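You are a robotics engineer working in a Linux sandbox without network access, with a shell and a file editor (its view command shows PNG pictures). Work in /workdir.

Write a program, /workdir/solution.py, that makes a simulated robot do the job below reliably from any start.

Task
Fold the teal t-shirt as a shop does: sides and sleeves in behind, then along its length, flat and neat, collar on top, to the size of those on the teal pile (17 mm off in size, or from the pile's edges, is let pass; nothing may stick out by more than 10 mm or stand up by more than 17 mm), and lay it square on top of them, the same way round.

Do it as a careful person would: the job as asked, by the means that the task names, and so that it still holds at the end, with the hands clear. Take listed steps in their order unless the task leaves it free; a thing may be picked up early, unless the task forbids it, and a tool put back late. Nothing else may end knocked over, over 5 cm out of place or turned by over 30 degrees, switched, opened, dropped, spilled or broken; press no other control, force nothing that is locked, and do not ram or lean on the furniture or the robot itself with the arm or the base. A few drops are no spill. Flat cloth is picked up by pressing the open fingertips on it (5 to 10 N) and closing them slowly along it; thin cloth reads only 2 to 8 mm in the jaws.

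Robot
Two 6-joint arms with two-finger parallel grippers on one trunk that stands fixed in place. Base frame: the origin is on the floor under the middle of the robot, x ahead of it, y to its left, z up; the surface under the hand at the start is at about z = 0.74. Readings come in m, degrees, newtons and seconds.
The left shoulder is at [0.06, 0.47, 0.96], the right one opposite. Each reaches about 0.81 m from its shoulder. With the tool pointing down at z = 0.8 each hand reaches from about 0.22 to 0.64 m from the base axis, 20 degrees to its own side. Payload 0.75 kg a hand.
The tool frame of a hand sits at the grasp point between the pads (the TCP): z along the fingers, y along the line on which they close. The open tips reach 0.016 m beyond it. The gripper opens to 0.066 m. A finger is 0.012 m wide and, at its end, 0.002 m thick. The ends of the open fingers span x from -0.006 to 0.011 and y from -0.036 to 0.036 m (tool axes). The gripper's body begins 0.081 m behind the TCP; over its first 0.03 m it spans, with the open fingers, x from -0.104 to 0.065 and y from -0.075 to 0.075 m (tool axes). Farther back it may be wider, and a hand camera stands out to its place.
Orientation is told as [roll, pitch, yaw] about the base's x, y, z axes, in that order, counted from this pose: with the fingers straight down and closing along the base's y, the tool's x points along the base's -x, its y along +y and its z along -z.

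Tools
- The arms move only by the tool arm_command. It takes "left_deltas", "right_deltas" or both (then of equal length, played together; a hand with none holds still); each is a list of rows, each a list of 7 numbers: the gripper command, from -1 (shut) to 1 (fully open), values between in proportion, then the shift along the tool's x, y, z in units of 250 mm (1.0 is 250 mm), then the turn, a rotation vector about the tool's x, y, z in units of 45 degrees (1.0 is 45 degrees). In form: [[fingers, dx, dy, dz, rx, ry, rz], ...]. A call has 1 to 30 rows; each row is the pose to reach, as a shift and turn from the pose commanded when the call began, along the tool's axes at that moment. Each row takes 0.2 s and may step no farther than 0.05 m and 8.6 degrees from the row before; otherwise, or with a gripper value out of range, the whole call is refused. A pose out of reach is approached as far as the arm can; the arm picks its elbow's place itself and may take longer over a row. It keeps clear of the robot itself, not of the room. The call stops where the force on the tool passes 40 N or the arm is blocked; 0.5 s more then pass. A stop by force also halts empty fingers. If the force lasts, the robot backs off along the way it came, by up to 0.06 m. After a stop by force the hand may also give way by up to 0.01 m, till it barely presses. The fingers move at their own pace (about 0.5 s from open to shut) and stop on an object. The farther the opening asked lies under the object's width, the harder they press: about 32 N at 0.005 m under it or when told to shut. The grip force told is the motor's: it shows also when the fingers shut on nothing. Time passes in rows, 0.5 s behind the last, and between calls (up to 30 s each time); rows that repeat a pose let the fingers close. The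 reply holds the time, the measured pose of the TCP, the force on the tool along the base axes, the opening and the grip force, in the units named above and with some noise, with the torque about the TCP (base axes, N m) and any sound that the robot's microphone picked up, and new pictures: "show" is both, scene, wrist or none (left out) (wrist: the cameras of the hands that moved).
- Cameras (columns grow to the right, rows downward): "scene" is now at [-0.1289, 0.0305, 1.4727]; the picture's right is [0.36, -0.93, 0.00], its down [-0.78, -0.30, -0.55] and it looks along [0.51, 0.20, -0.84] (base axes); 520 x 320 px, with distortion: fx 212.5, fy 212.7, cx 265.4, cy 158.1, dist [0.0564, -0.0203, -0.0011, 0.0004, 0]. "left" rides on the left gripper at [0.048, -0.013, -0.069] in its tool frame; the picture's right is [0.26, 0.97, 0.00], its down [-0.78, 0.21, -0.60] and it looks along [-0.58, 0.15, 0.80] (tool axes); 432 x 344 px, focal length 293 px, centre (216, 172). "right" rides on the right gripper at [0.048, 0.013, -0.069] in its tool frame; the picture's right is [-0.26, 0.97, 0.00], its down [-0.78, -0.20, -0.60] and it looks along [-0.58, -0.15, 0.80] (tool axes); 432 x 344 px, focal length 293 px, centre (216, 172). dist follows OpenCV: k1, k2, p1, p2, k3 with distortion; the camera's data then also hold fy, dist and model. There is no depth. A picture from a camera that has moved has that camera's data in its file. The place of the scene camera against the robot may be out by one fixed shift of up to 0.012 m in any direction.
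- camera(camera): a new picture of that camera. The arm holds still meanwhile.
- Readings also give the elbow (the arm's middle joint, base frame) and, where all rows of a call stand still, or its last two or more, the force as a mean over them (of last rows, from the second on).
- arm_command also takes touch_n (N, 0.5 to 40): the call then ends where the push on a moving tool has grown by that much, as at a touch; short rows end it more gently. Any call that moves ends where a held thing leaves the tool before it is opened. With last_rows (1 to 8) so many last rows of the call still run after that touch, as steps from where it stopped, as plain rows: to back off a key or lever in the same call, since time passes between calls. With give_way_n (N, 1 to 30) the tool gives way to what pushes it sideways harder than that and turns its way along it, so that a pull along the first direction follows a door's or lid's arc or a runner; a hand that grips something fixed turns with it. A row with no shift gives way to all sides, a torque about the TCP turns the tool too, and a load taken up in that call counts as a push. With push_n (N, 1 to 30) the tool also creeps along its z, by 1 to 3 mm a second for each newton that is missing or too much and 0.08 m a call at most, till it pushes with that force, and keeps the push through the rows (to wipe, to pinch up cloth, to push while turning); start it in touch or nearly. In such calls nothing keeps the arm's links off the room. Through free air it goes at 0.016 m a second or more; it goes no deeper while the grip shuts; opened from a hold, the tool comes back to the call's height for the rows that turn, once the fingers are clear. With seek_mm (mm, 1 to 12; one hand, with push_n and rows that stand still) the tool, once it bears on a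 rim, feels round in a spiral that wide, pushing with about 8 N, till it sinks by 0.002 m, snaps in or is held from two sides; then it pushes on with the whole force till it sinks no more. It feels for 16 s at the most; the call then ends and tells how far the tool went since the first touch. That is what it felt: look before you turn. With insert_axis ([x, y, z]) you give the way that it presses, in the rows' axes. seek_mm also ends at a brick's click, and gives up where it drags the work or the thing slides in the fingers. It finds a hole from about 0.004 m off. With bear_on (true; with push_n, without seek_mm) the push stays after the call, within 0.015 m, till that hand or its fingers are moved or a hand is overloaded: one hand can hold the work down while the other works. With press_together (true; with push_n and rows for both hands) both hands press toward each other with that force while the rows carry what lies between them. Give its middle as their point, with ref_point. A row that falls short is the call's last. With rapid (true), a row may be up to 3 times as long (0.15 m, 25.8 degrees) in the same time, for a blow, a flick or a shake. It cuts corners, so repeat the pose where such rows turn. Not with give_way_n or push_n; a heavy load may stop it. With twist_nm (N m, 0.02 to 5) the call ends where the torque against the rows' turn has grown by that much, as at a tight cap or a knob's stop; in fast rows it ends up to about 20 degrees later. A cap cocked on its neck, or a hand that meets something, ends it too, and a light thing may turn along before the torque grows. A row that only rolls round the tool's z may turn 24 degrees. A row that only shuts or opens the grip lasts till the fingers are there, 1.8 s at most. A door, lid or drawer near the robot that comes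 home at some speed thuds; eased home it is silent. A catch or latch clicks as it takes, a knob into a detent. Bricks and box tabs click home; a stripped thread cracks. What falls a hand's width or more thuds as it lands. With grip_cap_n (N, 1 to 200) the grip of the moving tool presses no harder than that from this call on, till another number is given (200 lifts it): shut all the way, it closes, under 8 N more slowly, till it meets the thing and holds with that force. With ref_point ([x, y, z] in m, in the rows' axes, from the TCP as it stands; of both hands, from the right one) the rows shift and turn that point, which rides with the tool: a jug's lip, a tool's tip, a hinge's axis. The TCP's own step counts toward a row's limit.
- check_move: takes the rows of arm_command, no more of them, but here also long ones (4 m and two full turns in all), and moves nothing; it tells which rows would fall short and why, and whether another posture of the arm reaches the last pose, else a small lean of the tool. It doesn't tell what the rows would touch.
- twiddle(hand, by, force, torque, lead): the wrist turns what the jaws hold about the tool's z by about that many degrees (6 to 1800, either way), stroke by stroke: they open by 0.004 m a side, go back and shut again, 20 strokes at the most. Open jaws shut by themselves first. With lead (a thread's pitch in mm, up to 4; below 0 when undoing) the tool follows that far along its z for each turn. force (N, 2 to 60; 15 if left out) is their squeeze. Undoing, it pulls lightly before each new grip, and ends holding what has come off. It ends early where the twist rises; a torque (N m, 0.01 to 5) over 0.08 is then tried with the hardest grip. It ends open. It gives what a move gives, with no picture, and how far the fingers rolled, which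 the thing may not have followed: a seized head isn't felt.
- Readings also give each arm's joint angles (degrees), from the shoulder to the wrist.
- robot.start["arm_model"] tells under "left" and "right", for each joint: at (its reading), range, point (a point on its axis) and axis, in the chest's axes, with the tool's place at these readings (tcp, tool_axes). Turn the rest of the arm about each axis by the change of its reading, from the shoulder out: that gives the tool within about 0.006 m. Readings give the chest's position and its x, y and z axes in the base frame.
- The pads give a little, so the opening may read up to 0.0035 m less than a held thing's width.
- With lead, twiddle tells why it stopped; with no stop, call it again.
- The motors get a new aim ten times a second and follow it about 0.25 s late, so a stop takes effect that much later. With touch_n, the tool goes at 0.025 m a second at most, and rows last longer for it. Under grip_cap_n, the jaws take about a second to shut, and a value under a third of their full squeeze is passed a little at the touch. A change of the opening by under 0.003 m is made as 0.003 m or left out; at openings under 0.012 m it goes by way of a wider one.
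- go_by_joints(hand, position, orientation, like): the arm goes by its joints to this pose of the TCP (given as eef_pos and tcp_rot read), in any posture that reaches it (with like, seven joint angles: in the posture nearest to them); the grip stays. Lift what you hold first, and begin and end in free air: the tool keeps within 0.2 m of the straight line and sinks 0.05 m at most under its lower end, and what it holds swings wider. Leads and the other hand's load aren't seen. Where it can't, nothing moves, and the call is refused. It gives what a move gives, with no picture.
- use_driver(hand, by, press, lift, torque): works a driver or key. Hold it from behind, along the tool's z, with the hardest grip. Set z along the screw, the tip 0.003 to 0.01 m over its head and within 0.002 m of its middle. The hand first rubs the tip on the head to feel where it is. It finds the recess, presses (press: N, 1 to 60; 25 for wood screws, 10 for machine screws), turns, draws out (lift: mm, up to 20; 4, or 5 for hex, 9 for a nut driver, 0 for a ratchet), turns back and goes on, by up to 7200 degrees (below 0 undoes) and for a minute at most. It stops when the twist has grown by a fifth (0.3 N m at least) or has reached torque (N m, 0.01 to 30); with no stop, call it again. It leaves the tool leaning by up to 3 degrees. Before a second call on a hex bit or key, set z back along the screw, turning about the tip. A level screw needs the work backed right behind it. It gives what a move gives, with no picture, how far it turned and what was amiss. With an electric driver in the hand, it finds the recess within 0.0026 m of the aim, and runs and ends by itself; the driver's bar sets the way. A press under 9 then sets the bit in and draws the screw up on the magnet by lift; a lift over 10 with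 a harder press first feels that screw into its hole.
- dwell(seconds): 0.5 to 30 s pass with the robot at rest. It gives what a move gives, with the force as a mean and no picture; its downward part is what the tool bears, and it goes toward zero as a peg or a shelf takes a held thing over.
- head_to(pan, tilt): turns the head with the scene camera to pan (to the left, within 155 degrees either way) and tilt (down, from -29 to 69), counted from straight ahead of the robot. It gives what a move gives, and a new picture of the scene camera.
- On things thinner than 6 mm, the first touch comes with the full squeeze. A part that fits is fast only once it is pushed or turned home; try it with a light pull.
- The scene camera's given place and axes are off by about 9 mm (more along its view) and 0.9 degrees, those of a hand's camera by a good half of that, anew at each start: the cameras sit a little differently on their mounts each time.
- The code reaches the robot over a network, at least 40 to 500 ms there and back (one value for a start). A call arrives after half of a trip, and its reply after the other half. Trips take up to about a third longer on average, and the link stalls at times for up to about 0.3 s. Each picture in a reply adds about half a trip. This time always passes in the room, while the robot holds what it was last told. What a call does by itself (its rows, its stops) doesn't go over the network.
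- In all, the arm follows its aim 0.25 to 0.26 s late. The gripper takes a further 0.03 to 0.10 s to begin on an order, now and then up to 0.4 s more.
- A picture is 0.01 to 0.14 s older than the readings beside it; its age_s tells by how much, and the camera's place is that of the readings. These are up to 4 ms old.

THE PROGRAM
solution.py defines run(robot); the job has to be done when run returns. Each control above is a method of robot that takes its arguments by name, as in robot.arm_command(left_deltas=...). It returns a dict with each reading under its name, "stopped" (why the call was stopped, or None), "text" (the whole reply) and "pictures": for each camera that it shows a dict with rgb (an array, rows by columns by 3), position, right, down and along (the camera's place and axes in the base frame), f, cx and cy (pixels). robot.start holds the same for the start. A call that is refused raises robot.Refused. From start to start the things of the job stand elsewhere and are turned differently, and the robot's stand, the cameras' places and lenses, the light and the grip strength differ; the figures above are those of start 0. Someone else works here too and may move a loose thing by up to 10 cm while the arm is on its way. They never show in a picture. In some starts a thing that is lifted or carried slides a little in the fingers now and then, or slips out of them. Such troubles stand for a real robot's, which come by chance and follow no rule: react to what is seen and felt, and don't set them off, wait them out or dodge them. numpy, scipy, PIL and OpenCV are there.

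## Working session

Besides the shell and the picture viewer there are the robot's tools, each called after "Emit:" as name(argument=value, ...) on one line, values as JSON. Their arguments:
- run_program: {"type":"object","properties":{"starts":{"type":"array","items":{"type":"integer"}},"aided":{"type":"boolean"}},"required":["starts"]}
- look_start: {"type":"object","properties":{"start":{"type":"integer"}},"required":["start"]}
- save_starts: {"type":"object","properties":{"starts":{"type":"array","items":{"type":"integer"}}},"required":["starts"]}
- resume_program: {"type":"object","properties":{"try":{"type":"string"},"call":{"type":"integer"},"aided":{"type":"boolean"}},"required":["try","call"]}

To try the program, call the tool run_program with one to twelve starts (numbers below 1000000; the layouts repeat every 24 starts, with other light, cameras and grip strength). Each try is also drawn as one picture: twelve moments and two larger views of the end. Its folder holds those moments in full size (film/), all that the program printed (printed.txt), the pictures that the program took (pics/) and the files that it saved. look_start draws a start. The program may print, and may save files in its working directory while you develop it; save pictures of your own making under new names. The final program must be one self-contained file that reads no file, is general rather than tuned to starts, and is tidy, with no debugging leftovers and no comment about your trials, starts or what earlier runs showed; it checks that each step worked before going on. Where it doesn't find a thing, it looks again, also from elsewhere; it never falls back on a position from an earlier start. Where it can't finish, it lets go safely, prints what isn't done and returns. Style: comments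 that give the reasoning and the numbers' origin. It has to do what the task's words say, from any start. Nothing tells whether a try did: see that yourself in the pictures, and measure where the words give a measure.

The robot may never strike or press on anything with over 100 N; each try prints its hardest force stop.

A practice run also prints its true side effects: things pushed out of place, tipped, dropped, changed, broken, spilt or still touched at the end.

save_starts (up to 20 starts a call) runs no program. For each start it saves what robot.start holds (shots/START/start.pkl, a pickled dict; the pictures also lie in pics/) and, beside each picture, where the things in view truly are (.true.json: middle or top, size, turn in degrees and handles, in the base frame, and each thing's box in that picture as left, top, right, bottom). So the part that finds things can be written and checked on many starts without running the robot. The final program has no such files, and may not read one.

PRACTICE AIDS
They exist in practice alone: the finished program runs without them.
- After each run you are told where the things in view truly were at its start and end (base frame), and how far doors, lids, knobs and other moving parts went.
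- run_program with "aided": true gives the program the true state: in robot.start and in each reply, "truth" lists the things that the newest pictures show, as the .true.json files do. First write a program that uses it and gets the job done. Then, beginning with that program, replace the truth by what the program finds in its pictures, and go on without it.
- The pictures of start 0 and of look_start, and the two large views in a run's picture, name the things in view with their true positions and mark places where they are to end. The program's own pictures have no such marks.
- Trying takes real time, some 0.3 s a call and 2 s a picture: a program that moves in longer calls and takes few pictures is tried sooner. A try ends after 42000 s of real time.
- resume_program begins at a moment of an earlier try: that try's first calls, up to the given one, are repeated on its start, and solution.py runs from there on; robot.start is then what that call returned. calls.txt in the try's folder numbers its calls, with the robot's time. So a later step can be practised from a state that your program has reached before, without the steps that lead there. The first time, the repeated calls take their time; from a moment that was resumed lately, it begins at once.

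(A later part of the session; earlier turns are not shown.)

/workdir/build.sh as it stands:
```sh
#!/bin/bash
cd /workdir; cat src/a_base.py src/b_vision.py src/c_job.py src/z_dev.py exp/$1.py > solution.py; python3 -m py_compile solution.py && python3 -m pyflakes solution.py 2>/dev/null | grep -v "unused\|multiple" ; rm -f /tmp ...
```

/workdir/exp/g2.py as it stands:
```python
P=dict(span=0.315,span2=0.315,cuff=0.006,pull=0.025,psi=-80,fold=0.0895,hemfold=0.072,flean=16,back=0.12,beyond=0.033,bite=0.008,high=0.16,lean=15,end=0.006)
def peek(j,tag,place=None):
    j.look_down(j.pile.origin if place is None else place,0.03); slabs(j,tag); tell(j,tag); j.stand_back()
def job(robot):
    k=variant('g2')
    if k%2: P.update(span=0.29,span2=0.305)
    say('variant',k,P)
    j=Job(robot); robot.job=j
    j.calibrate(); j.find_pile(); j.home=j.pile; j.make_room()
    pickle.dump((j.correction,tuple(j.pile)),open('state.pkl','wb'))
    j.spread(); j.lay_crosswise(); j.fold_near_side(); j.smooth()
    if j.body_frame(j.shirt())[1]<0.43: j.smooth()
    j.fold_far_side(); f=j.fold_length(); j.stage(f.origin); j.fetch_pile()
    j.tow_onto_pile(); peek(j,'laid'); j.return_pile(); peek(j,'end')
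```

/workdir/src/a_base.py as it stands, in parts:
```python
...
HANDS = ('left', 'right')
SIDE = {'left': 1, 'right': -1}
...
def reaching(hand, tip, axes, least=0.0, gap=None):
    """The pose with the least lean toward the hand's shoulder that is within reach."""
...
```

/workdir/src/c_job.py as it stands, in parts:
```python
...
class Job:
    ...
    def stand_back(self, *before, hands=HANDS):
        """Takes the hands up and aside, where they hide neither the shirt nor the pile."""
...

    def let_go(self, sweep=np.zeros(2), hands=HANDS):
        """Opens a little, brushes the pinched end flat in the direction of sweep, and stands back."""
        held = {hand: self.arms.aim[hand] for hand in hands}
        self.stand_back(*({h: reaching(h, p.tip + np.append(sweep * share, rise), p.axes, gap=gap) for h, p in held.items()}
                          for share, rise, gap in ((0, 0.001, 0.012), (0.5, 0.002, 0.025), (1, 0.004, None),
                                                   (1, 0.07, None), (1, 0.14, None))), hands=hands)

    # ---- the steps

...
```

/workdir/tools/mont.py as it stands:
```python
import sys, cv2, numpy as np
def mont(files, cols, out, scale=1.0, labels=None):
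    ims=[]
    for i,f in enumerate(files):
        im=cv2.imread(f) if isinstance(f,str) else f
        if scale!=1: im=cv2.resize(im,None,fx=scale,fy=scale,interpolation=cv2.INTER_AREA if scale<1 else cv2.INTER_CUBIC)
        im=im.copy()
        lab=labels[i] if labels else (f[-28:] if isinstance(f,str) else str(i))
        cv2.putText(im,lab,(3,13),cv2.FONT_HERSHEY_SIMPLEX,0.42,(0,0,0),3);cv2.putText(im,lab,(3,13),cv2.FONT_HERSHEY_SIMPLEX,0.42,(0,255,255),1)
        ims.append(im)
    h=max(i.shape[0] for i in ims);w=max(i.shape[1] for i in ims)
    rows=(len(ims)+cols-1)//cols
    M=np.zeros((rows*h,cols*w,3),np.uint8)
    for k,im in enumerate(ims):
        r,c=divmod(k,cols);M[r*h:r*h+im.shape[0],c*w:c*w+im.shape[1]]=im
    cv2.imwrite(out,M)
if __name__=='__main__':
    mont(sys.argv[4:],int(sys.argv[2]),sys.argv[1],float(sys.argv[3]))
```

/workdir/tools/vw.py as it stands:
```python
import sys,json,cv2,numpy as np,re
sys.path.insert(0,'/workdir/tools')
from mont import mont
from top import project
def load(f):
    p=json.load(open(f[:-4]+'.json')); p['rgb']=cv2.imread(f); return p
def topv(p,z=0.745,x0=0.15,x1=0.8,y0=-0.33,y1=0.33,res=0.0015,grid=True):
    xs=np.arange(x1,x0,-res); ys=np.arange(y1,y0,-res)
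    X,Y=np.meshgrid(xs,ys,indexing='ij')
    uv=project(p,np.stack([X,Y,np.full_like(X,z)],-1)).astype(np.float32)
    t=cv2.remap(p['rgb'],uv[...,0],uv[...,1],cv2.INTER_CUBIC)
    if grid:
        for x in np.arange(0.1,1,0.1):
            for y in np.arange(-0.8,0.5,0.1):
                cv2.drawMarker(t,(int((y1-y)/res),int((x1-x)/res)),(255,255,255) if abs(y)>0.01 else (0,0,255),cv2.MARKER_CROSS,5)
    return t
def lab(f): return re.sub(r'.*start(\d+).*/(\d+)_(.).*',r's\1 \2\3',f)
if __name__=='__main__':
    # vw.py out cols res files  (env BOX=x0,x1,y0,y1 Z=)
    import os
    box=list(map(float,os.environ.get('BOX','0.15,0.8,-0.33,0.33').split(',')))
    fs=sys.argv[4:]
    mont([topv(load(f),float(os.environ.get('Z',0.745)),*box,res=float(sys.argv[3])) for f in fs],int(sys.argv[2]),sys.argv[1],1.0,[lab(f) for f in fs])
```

```bash
cd /workdir && python3 - <<'E'
s=open('src/c_job.py').read()
s=s.replace('''    def let_go(self, sweep=np.zeros(2), hands=HANDS):
        """Opens a little, brushes the pinched end flat in the direction of sweep, and stands back."""
        held = {hand: self.arms.aim[hand] for hand in hands}
        self.stand_back(*({h: reaching(h, p.tip + np.append(sweep * share, rise), p.axes, gap=gap) for h, p in held.items()}
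                          for share, rise, gap in ((0, 0.001, 0.012), (0.5, 0.002, 0.025), (1, 0.004, None),
                                                   (1, 0.07, None), (1, 0.14, None))), hands=hands)
''','''    def let_go(self, sweep=np.zeros(2), hands=HANDS):
        """Opens a little, brushes the pinched end flat in the direction of sweep, and stands back."""
        held = {hand: self.arms.aim[hand] for hand in hands}
        self.stand_back(*({h: reaching(h, p.tip + np.append(sweep * share + [0, aside * SIDE[h]], rise), p.axes, gap=gap)
                           for h, p in held.items()}
                          for share, rise, aside, gap in ((0, 0.001, 0, 0.012), (0.5, 0.002, 0, 0.025), (1, 0.004, 0, None),
                                                          (1, 0.07, 0, None), (1, 0.14, 0.06, None))), hands=hands)
''')
open('src/c_job.py','w').write(s)
E
sed -i "s/variant('g2')/variant('g2')/" exp/g2.py; ./build.sh g2; cat tools/core.py; python3 tools/dry.py g2
```

```text
import glob,pickle,numpy as np,cv2,sys
sys.path.insert(0,'/workdir/tools')
from mont import mont
for f in sorted(glob.glob('/workdir/src/[a-y]_*.py')): exec(compile(open(f).read(),f,'exec'))
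def logs(run,starts=None):
    for d in sorted(glob.glob(f'/workdir/runs/{run}_start*'),key=lambda d:int(d.split('start')[-1])):
        s=int(d.split('start')[-1])
        if starts and s not in starts: continue
        try: yield s,pickle.load(open(d+'/log.pkl','rb'))
        except FileNotFoundError: pass
def things(r):
    t = r.get('truth'); return (t['things'] if isinstance(t, dict) else t) or []
def true_shirt(r):
    t = [x for x in things(r) if x['name'] == 'teal t-shirt']; return t[0] if t else None
def true_pile(L):
    for _,r,_ in L:
        for x in things(r):
            if x['name'].startswith('folded') and x['centre'][2]>0.785: return x
def pose_of(r,h):
    R=tool_axes(r[h+'_tcp_rot']); return Pose(np.array(r[h+'_eef_pos'])+TIP*R[:,2],R)
np.set_printoptions(precision=4,suppress=True,linewidth=200)
(0.45, -0.39, -4) [0. 0.] 0 | (0.5, -0.49, -1) [-20.   0.] 0 | (0.357, -0.59, -27) [0. 0.] 0 | (0.54, -0.53, 12) [0. 0.] 0 | (0.473, -0.405, 33) [0. 0.] 0 | (0.427, -0.647, -22) [-7.  2.] 0 | (0.325, -0.515, 20) [0. 0.] 0 | (0.545, -0.595, -29) [0. 0.] 0 | (0.4, -0.423, -29) [-13.   3.] 0 | (0.579, -0.627, -22) [ 7. 21.] 0 | (0.392, -0.64, 13) [0. 0.] 0 | (0.354, -0.384, 8) [0. 0.] 0 | (0.58, -0.38, -33) [0. 0.] 0 | (0.32, -0.38, -33) [0. 0.] 0 | (0.58, -0.65, 33) [0. 0.] 0 | 
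pkg
stand_back                                         {'slack': 0.031, 'j7': 55.676, 'bend': 81.649, 'gap': 0.233, 'near': 0.241, 'low': 0.37}
make_room.slide.slide.press                        {'slack': 0.024, 'j7': 52.093, 'bend': 40.353, 'gap': 0.669, 'near': 0.245, 'low': 0.146}
make_room.slide.slide.press.stand_back             {'slack': 0.028, 'j7': 39.44, 'bend': 50.903, 'gap': 0.756, 'near': 0.241, 'low': 0.191}
fold_far_side.pinch                                {'slack': 0.002, 'j7': 107.141, 'bend': 34.833, 'gap': 0.203, 'near': 0.26, 'low': 0.032}
fold_far_side.carry                                {'slack': 0.005, 'j7': 146.912, 'bend': 16.333, 'gap': 0.152, 'near': 0.343, 'low': 0.057}
fold_far_side.let_go.stand_back                    {'slack': 0.021, 'j7': 149.136, 'bend': 16.326, 'gap': 0.156, 'near': 0.241, 'low': 0.088}
fold_length.pinch                                  {'slack': 0.001, 'j7': 114.553, 'bend': 48.534, 'gap': 0.039, 'near': 0.241, 'low': 0.043}
fold_length.c2.carry                               {'slack': 0.004, 'j7': 114.106, 'bend': 28.061, 'gap': 0.028, 'near': 0.39, 'low': 0.076}
fold_length.let_go.stand_back                      {'slack': 0.004, 'j7': 129.119, 'bend': 25.807, 'gap': 0.022, 'near': 0.241, 'low': 0.086}
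stage.slide.slide.press                            {'slack': 0.006, 'j7': 112.103, 'bend': 23.744, 'gap': 0.011, 'near': 0.246, 'low': 0.078}
stage.slide.slide.press.stand_back                 {'slack': 0.01, 'j7': 88.746, 'bend': 41.751, 'gap': 0.029, 'near': 0.241, 'low': 0.123}
fetch_pile.slide.slide.press                       {'slack': 0.004, 'j7': 98.495, 'bend': 22.404, 'gap': 0.016, 'near': 0.243, 'low': 0.119}
fetch_pile.slide.slide.press.stand_back            {'slack': 0.04, 'j7': 78.474, 'bend': 40.887, 'gap': 0.054, 'near': 0.241, 'low': 0.176}
tow_onto_pile                                      {'slack': 0.042, 'j7': 148.293, 'bend': 45.965, 'gap': 0.051, 'near': 0.239, 'low': 0.194}
tow_onto_pile.pinch                                {'slack': 0.009, 'j7': 142.339, 'bend': 48.958, 'gap': 0.054, 'near': 0.459, 'low': 0.08}
tow_onto_pile.carry                                {'slack': 0.011, 'j7': 161.062, 'bend': 31.345, 'gap': 0.045, 'near': 0.436, 'low': 0.1}
tow_onto_pile.let_go.stand_back                    {'slack': 0.04, 'j7': 163.347, 'bend': 31.513, 'gap': 0.045, 'near': 0.238, 'low': 0.148}
return_pile.shove                                  {'slack': 0.004, 'j7': 161.212, 'bend': 10.942, 'gap': 0.336, 'near': 0.231, 'low': 0.051}
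return_pile.shove.stand_back                       {'slack': 0.015, 'j7': 161.517, 'bend': 12.126, 'gap': 0.318, 'near': 0.241, 'low': 0.056}
```

Emit:
run_program(starts=[0,1,2,4,6,7,8,9,10,12,13,11], aided=true)

```text
start 0: the program ran to its end; ended at 172 s after 59 calls; force stops 0; side effects: tee pile was pushed out of place; souvenir tee is still touched; picture: runs/044_start0/film.png
truly, at the start (base frame, m): teal t-shirt middle [0.423, 0.073, 0.768], its own corners (two of the hem, then the upper outer ends) [[0.37, 0.112, 0.742], [0.367, 0.02, 0.742], [0.386, -0.016, 0.741], [0.41, 0.166, 0.741]], the middle of its top edge [0.51, 0.02, 0.742], 21% lying open; folded teal t-shirt middle [0.45, -0.392, 0.792], turned -94.0 degrees
truly, at the end (base frame, m): teal t-shirt middle [0.413, -0.052, 0.749], its own corners (two of the hem, then the upper outer ends) [[0.574, -0.279, 0.744], [0.435, -0.219, 0.756], [0.388, 0.1, 0.749], [0.428, 0.011, 0.777]], the middle of its top edge [0.406, 0.128, 0.751], 50% lying open
TROUBLE the cloth does not come into the fingers

start 1: the program ran to its end; ended at 216 s after 81 calls; force stops 0; side effects: none; picture: runs/044_start1/film.png
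truly, at the start (base frame, m): teal t-shirt middle [0.398, 0.022, 0.768], its own corners (two of the hem, then the upper outer ends) [[0.335, 0.039, 0.742], [0.365, -0.048, 0.742], [0.395, -0.075, 0.741], [0.353, 0.104, 0.741]], the middle of its top edge [0.498, 0.003, 0.742], 21% lying open
truly, at the end (base frame, m): teal t-shirt middle [0.398, -0.047, 0.748], its own corners (two of the hem, then the upper outer ends) [[0.591, -0.237, 0.744], [0.429, -0.225, 0.754], [0.403, 0.077, 0.745], [0.361, -0.016, 0.761]], the middle of its top edge [0.335, 0.138, 0.742], 54% lying open
TROUBLE the cloth does not come into the fingers

start 2: the program ran to its end; ended at 256 s after 85 calls; force stops 1, the hardest at 40 N; side effects: tee pile was pushed out of place; picture: runs/044_start2/film.png
truly, at the start (base frame, m): teal t-shirt middle [0.386, -0.03, 0.768], its own corners (two of the hem, then the upper outer ends) [[0.321, -0.022, 0.742], [0.363, -0.104, 0.742], [0.397, -0.125, 0.741], [0.329, 0.045, 0.741]], the middle of its top edge [0.487, -0.034, 0.742], 20% lying open; folded teal t-shirt middle [0.357, -0.592, 0.792], turned -117.0 degrees; folded teal t-shirt middle [0.356, -0.596, 0.771], turned -116.0 degrees; folded teal t-shirt middle [0.363, -0.593, 0.75], turned -119.0 degrees
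truly, at the end (base frame, m): teal t-shirt middle [0.32, -0.037, 0.814], its own corners (two of the hem, then the upper outer ends) [[0.442, -0.012, 0.813], [0.442, -0.055, 0.816], [0.282, -0.056, 0.818], [0.329, 0.014, 0.811]], the middle of its top edge [0.412, -0.041, 0.816], 29% lying open
TROUBLE no folded shirt with its print on top is in view

start 4: the program ran to its end; ended at 134 s after 56 calls; force stops 0; side effects: souvenir tee is still touched; picture: runs/044_start4/film.png
truly, at the start (base frame, m): teal t-shirt middle [0.535, -0.14, 0.768], its own corners (two of the hem, then the upper outer ends) [[0.474, -0.116, 0.742], [0.494, -0.206, 0.742], [0.521, -0.236, 0.741], [0.499, -0.054, 0.741]], the middle of its top edge [0.632, -0.17, 0.742], 20% lying open; folded teal t-shirt middle [0.541, -0.53, 0.792], turned -78.0 degrees
truly, at the end (base frame, m): teal t-shirt middle [0.363, -0.062, 0.747], its own corners (two of the hem, then the upper outer ends) [[0.444, -0.274, 0.753], [0.389, -0.275, 0.753], [0.376, 0.071, 0.746], [0.349, 0.028, 0.774]], the middle of its top edge [0.319, 0.117, 0.751], 52% lying open
TROUBLE the cloth does not come into the fingers

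start 6: the program ran to its end; ended at 165 s after 59 calls; force stops 0; side effects: tee pile was pushed out of place; souvenir tee is still touched; picture: runs/044_start6/film.png
truly, at the start (base frame, m): teal t-shirt middle [0.457, 0.142, 0.768], its own corners (two of the hem, then the upper outer ends) [[0.392, 0.152, 0.742], [0.431, 0.069, 0.742], [0.465, 0.046, 0.741], [0.403, 0.218, 0.741]], the middle of its top edge [0.558, 0.134, 0.742], 21% lying open; folded teal t-shirt middle [0.473, -0.405, 0.792], turned -57.0 degrees; folded teal t-shirt middle [0.479, -0.413, 0.771], turned -56.0 degrees; folded teal t-shirt middle [0.48, -0.405, 0.75], turned -59.0 degrees
truly, at the end (base frame, m): teal t-shirt middle [0.363, -0.067, 0.747], its own corners (two of the hem, then the upper outer ends) [[0.401, -0.278, 0.753], [0.367, -0.294, 0.759], [0.383, 0.057, 0.749], [0.329, 0.031, 0.77]], the middle of its top edge [0.328, 0.122, 0.745], 51% lying open
TROUBLE the cloth does not come into the fingers

start 7: the program ran to its end; ended at 131 s after 56 calls; force stops 0; side effects: souvenir tee is still touched; picture: runs/044_start7/film.png
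truly, at the start (base frame, m): teal t-shirt middle [0.464, -0.069, 0.768], its own corners (two of the hem, then the upper outer ends) [[0.412, -0.03, 0.742], [0.407, -0.121, 0.742], [0.425, -0.158, 0.741], [0.454, 0.023, 0.741]], the middle of its top edge [0.549, -0.125, 0.742], 20% lying open; folded teal t-shirt middle [0.427, -0.647, 0.792], turned -112.0 degrees; folded teal t-shirt middle [0.426, -0.655, 0.771], turned -110.0 degrees; folded teal t-shirt middle [0.433, -0.649, 0.75], turned -113.0 degrees
truly, at the end (base frame, m): teal t-shirt middle [0.364, -0.07, 0.747], its own corners (two of the hem, then the upper outer ends) [[0.411, -0.29, 0.751], [0.368, -0.293, 0.756], [0.369, 0.049, 0.753], [0.315, 0.029, 0.772]], the middle of its top edge [0.336, 0.124, 0.742], 52% lying open
TROUBLE the cloth does not come into the fingers

start 8: the program ran to its end; ended at 47 s after 17 calls; force stops 0; side effects: none; picture: runs/044_start8/film.png
truly, at the start (base frame, m): teal t-shirt middle [0.381, -0.036, 0.768], its own corners (two of the hem, then the upper outer ends) [[0.33, 0.005, 0.742], [0.321, -0.086, 0.742], [0.338, -0.123, 0.741], [0.373, 0.057, 0.741]], the middle of its top edge [0.464, -0.095, 0.742], 20% lying open; folded teal t-shirt middle [0.325, -0.515, 0.792], turned -70.0 degrees; folded teal t-shirt middle [0.331, -0.522, 0.771], turned -69.0 degrees; folded teal t-shirt middle [0.335, -0.512, 0.75], turned -72.0 degrees
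truly, at the end (base frame, m): teal t-shirt middle [0.407, 0.079, 0.745], its own corners (two of the hem, then the upper outer ends) [[0.604, 0.224, 0.742], [0.561, -0.096, 0.746], [0.284, -0.153, 0.748], [0.409, 0.272, 0.741]], the middle of its top edge [0.448, 0.045, 0.746], 67% lying open; folded teal t-shirt middle [0.325, -0.515, 0.792], turned -70.0 degrees; folded teal t-shirt middle [0.335, -0.512, 0.75], turned -72.0 degrees; folded teal t-shirt middle [0.331, -0.522, 0.771], turned -69.0 degrees
TROUBLE a corner is not where it was seen

start 9: the program ran to its end; ended at 136 s after 56 calls; force stops 1, the hardest at 57 N; side effects: souvenir tee is still touched; picture: runs/044_start9/film.png
truly, at the start (base frame, m): teal t-shirt middle [0.358, -0.017, 0.768], its own corners (two of the hem, then the upper outer ends) [[0.307, 0.025, 0.742], [0.298, -0.067, 0.742], [0.315, -0.104, 0.741], [0.351, 0.076, 0.741]], the middle of its top edge [0.441, -0.076, 0.742], 21% lying open
truly, at the end (base frame, m): teal t-shirt middle [0.37, -0.054, 0.748], its own corners (two of the hem, then the upper outer ends) [[0.44, -0.26, 0.751], [0.385, -0.265, 0.756], [0.374, 0.05, 0.749], [0.34, 0.051, 0.772]], the middle of its top edge [0.313, 0.128, 0.749], 52% lying open
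TROUBLE the cloth does not come into the fingers

start 10: the program ran to its end; ended at 154 s after 50 calls; force stops 0; side effects: tee pile was pushed out of place; souvenir tee is still touched; picture: runs/044_start10/film.png
truly, at the start (base frame, m): teal t-shirt middle [0.392, 0.057, 0.768], its own corners (two of the hem, then the upper outer ends) [[0.333, 0.086, 0.742], [0.345, -0.005, 0.742], [0.37, -0.037, 0.741], [0.364, 0.146, 0.741]], the middle of its top edge [0.486, 0.018, 0.742], 20% lying open; folded teal t-shirt middle [0.401, -0.423, 0.792], turned -119.0 degrees
truly, at the end (base frame, m): teal t-shirt middle [0.376, -0.043, 0.747], its own corners (two of the hem, then the upper outer ends) [[0.423, -0.251, 0.749], [0.383, -0.26, 0.76], [0.383, 0.071, 0.762], [0.328, 0.054, 0.77]], the middle of its top edge [0.326, 0.132, 0.746], 50% lying open
TROUBLE a corner is not where it was seen

start 12: the program ran to its end; ended at 160 s after 59 calls; force stops 0; side effects: souvenir tee is still touched; picture: runs/044_start12/film.png
truly, at the start (base frame, m): teal t-shirt middle [0.519, 0.007, 0.768], its own corners (two of the hem, then the upper outer ends) [[0.463, 0.041, 0.742], [0.469, -0.051, 0.742], [0.491, -0.085, 0.741], [0.497, 0.098, 0.741]], the middle of its top edge [0.611, -0.037, 0.742], 20% lying open; folded teal t-shirt middle [0.481, -0.469, 0.792], turned -102.0 degrees; folded teal t-shirt middle [0.483, -0.483, 0.771], turned -101.0 degrees; folded teal t-shirt middle [0.489, -0.476, 0.75], turned -103.0 degrees
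truly, at the end (base frame, m): teal t-shirt middle [0.359, -0.06, 0.748], its own corners (two of the hem, then the upper outer ends) [[0.4, -0.282, 0.751], [0.366, -0.277, 0.761], [0.37, 0.059, 0.745], [0.306, 0.028, 0.771]], the middle of its top edge [0.336, 0.135, 0.742], 49% lying open
TROUBLE the cloth does not come into the fingers

start 13: the program ran to its end; ended at 159 s after 59 calls; force stops 0; side effects: none; picture: runs/044_start13/film.png
truly, at the start (base frame, m): teal t-shirt middle [0.447, 0.078, 0.768], its own corners (two of the hem, then the upper outer ends) [[0.382, 0.09, 0.742], [0.419, 0.006, 0.742], [0.452, -0.018, 0.741], [0.395, 0.156, 0.741]], the middle of its top edge [0.548, 0.068, 0.742], 21% lying open
truly, at the end (base frame, m): teal t-shirt middle [0.359, -0.034, 0.748], its own corners (two of the hem, then the upper outer ends) [[0.426, -0.238, 0.751], [0.382, -0.248, 0.761], [0.362, 0.061, 0.766], [0.325, 0.055, 0.778]], the middle of its top edge [0.302, 0.154, 0.743], 53% lying open
TROUBLE the cloth does not come into the fingers

start 11: the program ran to its end; ended at 114 s after 38 calls; force stops 0; side effects: tee pile was pushed out of place; souvenir tee is still touched; picture: runs/044_start11/film.png
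truly, at the start (base frame, m): teal t-shirt middle [0.446, 0.076, 0.768], its own corners (two of the hem, then the upper outer ends) [[0.381, 0.069, 0.742], [0.44, -0.001, 0.742], [0.478, -0.015, 0.741], [0.375, 0.136, 0.741]], the middle of its top edge [0.546, 0.094, 0.742], 20% lying open; folded teal t-shirt middle [0.354, -0.384, 0.792], turned -82.0 degrees; folded teal t-shirt middle [0.36, -0.385, 0.771], turned -81.0 degrees; folded teal t-shirt middle [0.365, -0.379, 0.75], turned -84.0 degrees
truly, at the end (base frame, m): teal t-shirt middle [0.404, -0.06, 0.745], its own corners (two of the hem, then the upper outer ends) [[0.526, -0.266, 0.748], [0.353, -0.283, 0.761], [0.401, 0.049, 0.75], [0.577, 0.072, 0.751]], the middle of its top edge [0.344, 0.128, 0.742], 74% lying open; folded teal t-shirt middle [0.366, -0.472, 0.75], turned -84.0 degrees; folded teal t-shirt middle [0.355, -0.478, 0.792], turned -82.0 degrees; folded teal t-shirt middle [0.362, -0.478, 0.771], turned -81.0 degrees
TROUBLE a corner is not where it was seen
```

```bash
cd /workdir && BOX=0.16,0.72,-0.36,0.24 python3 tools/pics.py v/a.png 6 1.0 044 'top:fold_far_side.let_go:-1' && grep -n "" runs/044_start4/log.txt | sed -n '/fold_far_side/,$p' | cut -c1-220 | tail -80
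```

```text
144:     shirt [[0.446, -0.279, 0.748], [0.389, -0.276, 0.753], [0.38, 0.059, 0.755], [0.356, 0.027, 0.752]] [0.319, 0.122, 0.742] 0.774
145:[35] job.fold_far_side.let_go.stand_back both t=103.2 real=819  
146:     left tip [0.2992, 0.4504, 1.1098] [-0.5, -24.1, -19.8] err [-1, 0, -10] F [0.1, -0.1, -0.8] gap 0.0661  
147:     right tip [0.2971, -0.4503, 1.1082] [0.8, -24.3, 19.0] err [-3, 0, -12] F [-0.2, 0.3, -1.2] gap 0.0661  
148:     shirt [[0.441, -0.279, 0.754], [0.388, -0.277, 0.753], [0.376, 0.063, 0.753], [0.356, 0.019, 0.76]] [0.312, 0.122, 0.742] 0.777
149:  > rectangle -> F(0.373,-0.082,-77.2) 0.4433 0.1868
150:[36] job.fold_length.pinch both t=108.1 real=823  
151:     left tip [0.4254, 0.2259, 0.894] [0.7, 0.3, 12.8] err [-1, 5, -6] F [-2.3, 0.4, -0.2] gap 0.0661  
152:     right tip [0.2359, -0.013, 0.8902] [1.0, 18.1, -167.8] err [1, -6, -10] F [-0.5, -2.3, -0.7] gap 0.0661  
153:     shirt [[0.441, -0.279, 0.754], [0.388, -0.277, 0.753], [0.376, 0.063, 0.753], [0.356, 0.019, 0.76]] [0.312, 0.122, 0.742] 0.777
154:[37] job.fold_length.pinch both t=109.5 real=824  
155:     left tip [0.4068, 0.1139, 0.7765] [-2.9, 0.1, 12.4] err [-2, 4, -5] F [-1.6, 1.8, 0.5] gap 0.0661  
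156:     right tip [0.2592, 0.0854, 0.7708] [5.7, 17.8, -165.9] err [3, -6, -11] F [-1.8, -4.3, 0.4] gap 0.0661  
157:     shirt [[0.441, -0.279, 0.754], [0.388, -0.277, 0.753], [0.376, 0.063, 0.753], [0.356, 0.019, 0.76]] [0.312, 0.122, 0.742] 0.777
158:  > corner_close_up left [0.4268, 0.1204] -> [0.4262 0.1265]
159:  > corner_close_up right [0.2353, 0.093] -> [0.2172 0.1025]
160:[38] job.fold_length.pinch both t=110.9 real=833  
161:     left tip [0.41, 0.1118, 0.7667] [-3.9, -0.1, 13.0] err [1, -2, -2] F [-0.5, -1.4, 1.2] gap 0.04  
162:     right tip [0.2379, 0.1018, 0.7633] [5.5, 18.0, -165.8] err [5, -5, -11] F [-0.8, -5.0, 1.0] gap 0.04  
163:     shirt [[0.441, -0.279, 0.754], [0.388, -0.277, 0.753], [0.376, 0.063, 0.752], [0.357, 0.019, 0.76]] [0.312, 0.122, 0.742] 0.778
164:[39] job.fold_length.pinch both t=111.7 real=842  ["right hand out of reach, approached as far as the arm can: row 1 (row 1: the arm would meet the robot's body; short by 0.005 m and 0.0 degrees)"]
165:     left tip [0.4079, 0.1159, 0.7524] [-4.0, -0.2, 13.0] err [0, -2, -1] F [0.5, -0.1, 0.9] gap 0.04  
166:     right tip [0.238, 0.1044, 0.7626] [4.9, 18.2, -165.8] err [7, -1, 2] F [1.9, 0.2, 8.0] gap 0.04  
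167:     shirt [[0.441, -0.279, 0.754], [0.388, -0.277, 0.753], [0.376, 0.064, 0.749], [0.359, 0.017, 0.763]] [0.312, 0.122, 0.742] 0.78
168:[40] job.fold_length.pinch! both t=115.0 real=889  
169:     left tip [0.4087, 0.1158, 0.7441] [-4.5, -0.3, 12.5] err [2, -2, -9] F [1.0, -1.5, 7.4] gap 0.0025  
170:     right tip [0.2375, 0.1035, 0.7626] [4.2, 18.2, -166.7] err [6, -2, 2] F [3.1, 0.2, 7.4] gap 0.0  
171:     shirt [[0.444, -0.274, 0.753], [0.389, -0.275, 0.753], [0.376, 0.071, 0.746], [0.349, 0.028, 0.774]] [0.319, 0.117, 0.75] 0.778
172:[41] job.fold_length.pinch right t=116.1 real=905 stopped in row 1 (right hand): the arm was blocked (hand on the robot's body); the commanded pose is now the measured one 
173:     right tip [0.2379, 0.1034, 0.7659] [4.3, 18.2, -166.9] err [0, 0, -9] F [-1.6, -4.9, -0.2] gap 0.02  
174:     shirt [[0.444, -0.274, 0.753], [0.389, -0.275, 0.753], [0.376, 0.071, 0.746], [0.35, 0.028, 0.774]] [0.319, 0.117, 0.75] 0.778
175:[42] job.fold_length.pinch right t=117.4 real=922  
176:     right tip [0.2397, 0.097, 0.7822] [8.2, 17.5, -164.8] err [1, -1, 0] F [-0.8, -5.1, 0.4] gap 0.0661  
177:     shirt [[0.444, -0.274, 0.753], [0.389, -0.275, 0.753], [0.376, 0.071, 0.746], [0.35, 0.028, 0.774]] [0.319, 0.117, 0.751] 0.778
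178:  > corner_close_up right [0.2172, 0.1025] -> [0.2207 0.1004]
179:[43] job.fold_length.pinch right t=118.4 real=933  
180:     right tip [0.2404, 0.0988, 0.7657] [8.2, 17.8, -164.4] err [2, 1, 2] F [-0.2, -2.1, 1.1] gap 0.04  
181:     shirt [[0.444, -0.274, 0.753], [0.389, -0.275, 0.753], [0.376, 0.071, 0.746], [0.35, 0.028, 0.774]] [0.319, 0.117, 0.751] 0.778
182:[44] job.fold_length.pinch right t=119.2 real=942  ["right hand out of reach, approached as far as the arm can: row 1 (row 1: the arm would meet the robot's body; short by 0.005 m and 0.0 degrees)"]
183:     right tip [0.2401, 0.1004, 0.7626] [7.6, 18.0, -164.6] err [2, 5, 13] F [1.6, 1.1, 9.7] gap 0.04  
184:     shirt [[0.444, -0.274, 0.753], [0.389, -0.275, 0.753], [0.376, 0.071, 0.746], [0.35, 0.028, 0.774]] [0.319, 0.117, 0.751] 0.778
185:[45] job.fold_length.pinch! right t=120.0 real=952  ["right hand out of reach, approached as far as the arm can: row 1 (row 1: the arm would meet the robot's body; short by 0.014 m and 1.0 degrees)"]
186:     right tip [0.2401, 0.1005, 0.7626] [7.5, 18.0, -164.6] err [2, 5, 13] F [1.1, 1.0, 10.4] gap 0.04  
187:     shirt [[0.444, -0.274, 0.753], [0.389, -0.275, 0.753], [0.376, 0.071, 0.746], [0.349, 0.028, 0.774]] [0.319, 0.117, 0.751] 0.778
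188:[46] job.fold_length.pinch right t=121.5 real=967  
189:     right tip [0.2394, 0.0983, 0.7627] [7.6, 17.7, -164.8] err [-1, -2, -12] F [1.4, 6.1, 2.6] gap 0.02  
190:     shirt [[0.444, -0.274, 0.753], [0.389, -0.275, 0.753], [0.376, 0.071, 0.746], [0.349, 0.028, 0.774]] [0.319, 0.117, 0.751] 0.778
191:[47] job.fold_length.pinch right t=122.8 real=985  
192:     right tip [0.2385, 0.088, 0.7624] [2.5, 17.6, -166.2] err [-4, -5, -20] F [0.4, 5.6, -1.0] gap 0.0655  
193:     shirt [[0.444, -0.274, 0.753], [0.389, -0.275, 0.753], [0.376, 0.071, 0.746], [0.349, 0.028, 0.774]] [0.319, 0.117, 0.751] 0.778
194:  > corner_close_up right [0.2207, 0.1004] -> [0.2207 0.1025]
195:[48] job.fold_length.pinch right t=124.1 real=1007  
196:     right tip [0.2406, 0.0949, 0.7735] [1.7, 18.1, -167.0] err [-4, -5, -8] F [-1.3, -4.3, -0.2] gap 0.0396  
197:     shirt [[0.444, -0.274, 0.753], [0.389, -0.275, 0.753], [0.376, 0.071, 0.746], [0.349, 0.028, 0.774]] [0.319, 0.117, 0.751] 0.778
198:[49] job.fold_length.pinch right t=124.9 real=1021  
199:     right tip [0.2404, 0.0967, 0.7622] [1.4, 18.1, -166.7] err [-3, -2, 4] F [-1.8, -7.9, 8.9] gap 0.0396  
200:     shirt [[0.444, -0.274, 0.753], [0.389, -0.275, 0.753], [0.376, 0.071, 0.746], [0.349, 0.028, 0.774]] [0.319, 0.117, 0.751] 0.778
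201:[50] job.fold_length.pinch! right t=127.2 real=1055  
202:     right tip [0.2402, 0.0994, 0.762] [1.1, 18.1, -166.2] err [-4, 0, 3] F [-0.8, -3.3, 10.6] gap 0.0  
203:     shirt [[0.444, -0.274, 0.753], [0.389, -0.275, 0.753], [0.376, 0.071, 0.746], [0.349, 0.028, 0.774]] [0.319, 0.117, 0.751] 0.778
204:[51] job.fold_length.pinch right t=128.1 real=1067  
205:     right tip [0.2402, 0.0976, 0.7621] [1.3, 17.8, -166.7] err [0, -2, -12] F [0.2, 3.8, 2.4] gap 0.02  
206:     shirt [[0.444, -0.274, 0.753], [0.389, -0.275, 0.753], [0.376, 0.071, 0.746], [0.349, 0.028, 0.774]] [0.319, 0.117, 0.751] 0.778
207:[52] job.fold_length.pinch right t=129.1 real=1079  
208:     right tip [0.2458, 0.0882, 0.7729] [12.0, 17.3, -164.7] err [2, -4, -9] F [-1.2, -5.0, -0.1] gap 0.0655  
209:     shirt [[0.444, -0.274, 0.753], [0.389, -0.275, 0.753], [0.376, 0.071, 0.746], [0.349, 0.028, 0.774]] [0.319, 0.117, 0.751] 0.778
210:  > corner_close_up right [0.2207, 0.1025] -> [0.2215 0.1   ]
211:[53] job.fold_length.pinch right t=130.5 real=1094  
212:     right tip [0.2425, 0.089, 0.7646] [12.4, 17.1, -164.3] err [3, -5, -8] F [-1.1, -4.6, 1.5] gap 0.0396  
213:     shirt [[0.444, -0.274, 0.753], [0.389, -0.275, 0.753], [0.376, 0.071, 0.746], [0.349, 0.028, 0.774]] [0.319, 0.117, 0.751] 0.778
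214:[54] job.fold_length.pinch right t=131.3 real=1104  ["right hand out of reach, approached as far as the arm can: row 1 (row 1: the arm would meet the robot's body; short by 0.005 m and 0.0 degrees)"]
215:     right tip [0.2429, 0.0921, 0.763] [11.9, 17.2, -164.2] err [4, -3, 5] F [0.4, -5.5, 6.5] gap 0.0396 !!slack -0.003 
216:     shirt [[0.444, -0.274, 0.753], [0.389, -0.275, 0.753], [0.376, 0.071, 0.746], [0.349, 0.028, 0.774]] [0.319, 0.117, 0.751] 0.778
217:[55] job.fold_length.pinch! right t=132.1 real=1113  ["right hand out of reach, approached as far as the arm can: row 1 (row 1: the arm would meet the robot's body; short by 0.007 m and 1.0 degrees)"]
218:     right tip [0.2429, 0.0923, 0.7631] [11.9, 17.3, -164.2] err [3, -3, 5] F [0.8, -5.6, 6.8] gap 0.0396 !!slack -0.003 
219:     shirt [[0.444, -0.274, 0.753], [0.389, -0.275, 0.753], [0.376, 0.071, 0.746], [0.349, 0.028, 0.774]] [0.319, 0.117, 0.751] 0.778
220:[56] job.fold_length.pinch right t=133.5 real=1128  
221:     right tip [0.243, 0.0917, 0.7636] [12.0, 17.4, -164.4] err [0, -1, -11] F [1.3, 6.1, 3.0] gap 0.0196  
222:     shirt [[0.444, -0.274, 0.753], [0.389, -0.275, 0.753], [0.376, 0.071, 0.746], [0.349, 0.028, 0.774]] [0.319, 0.117, 0.751] 0.778
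223:TROUBLE the cloth does not come into the fingers
```

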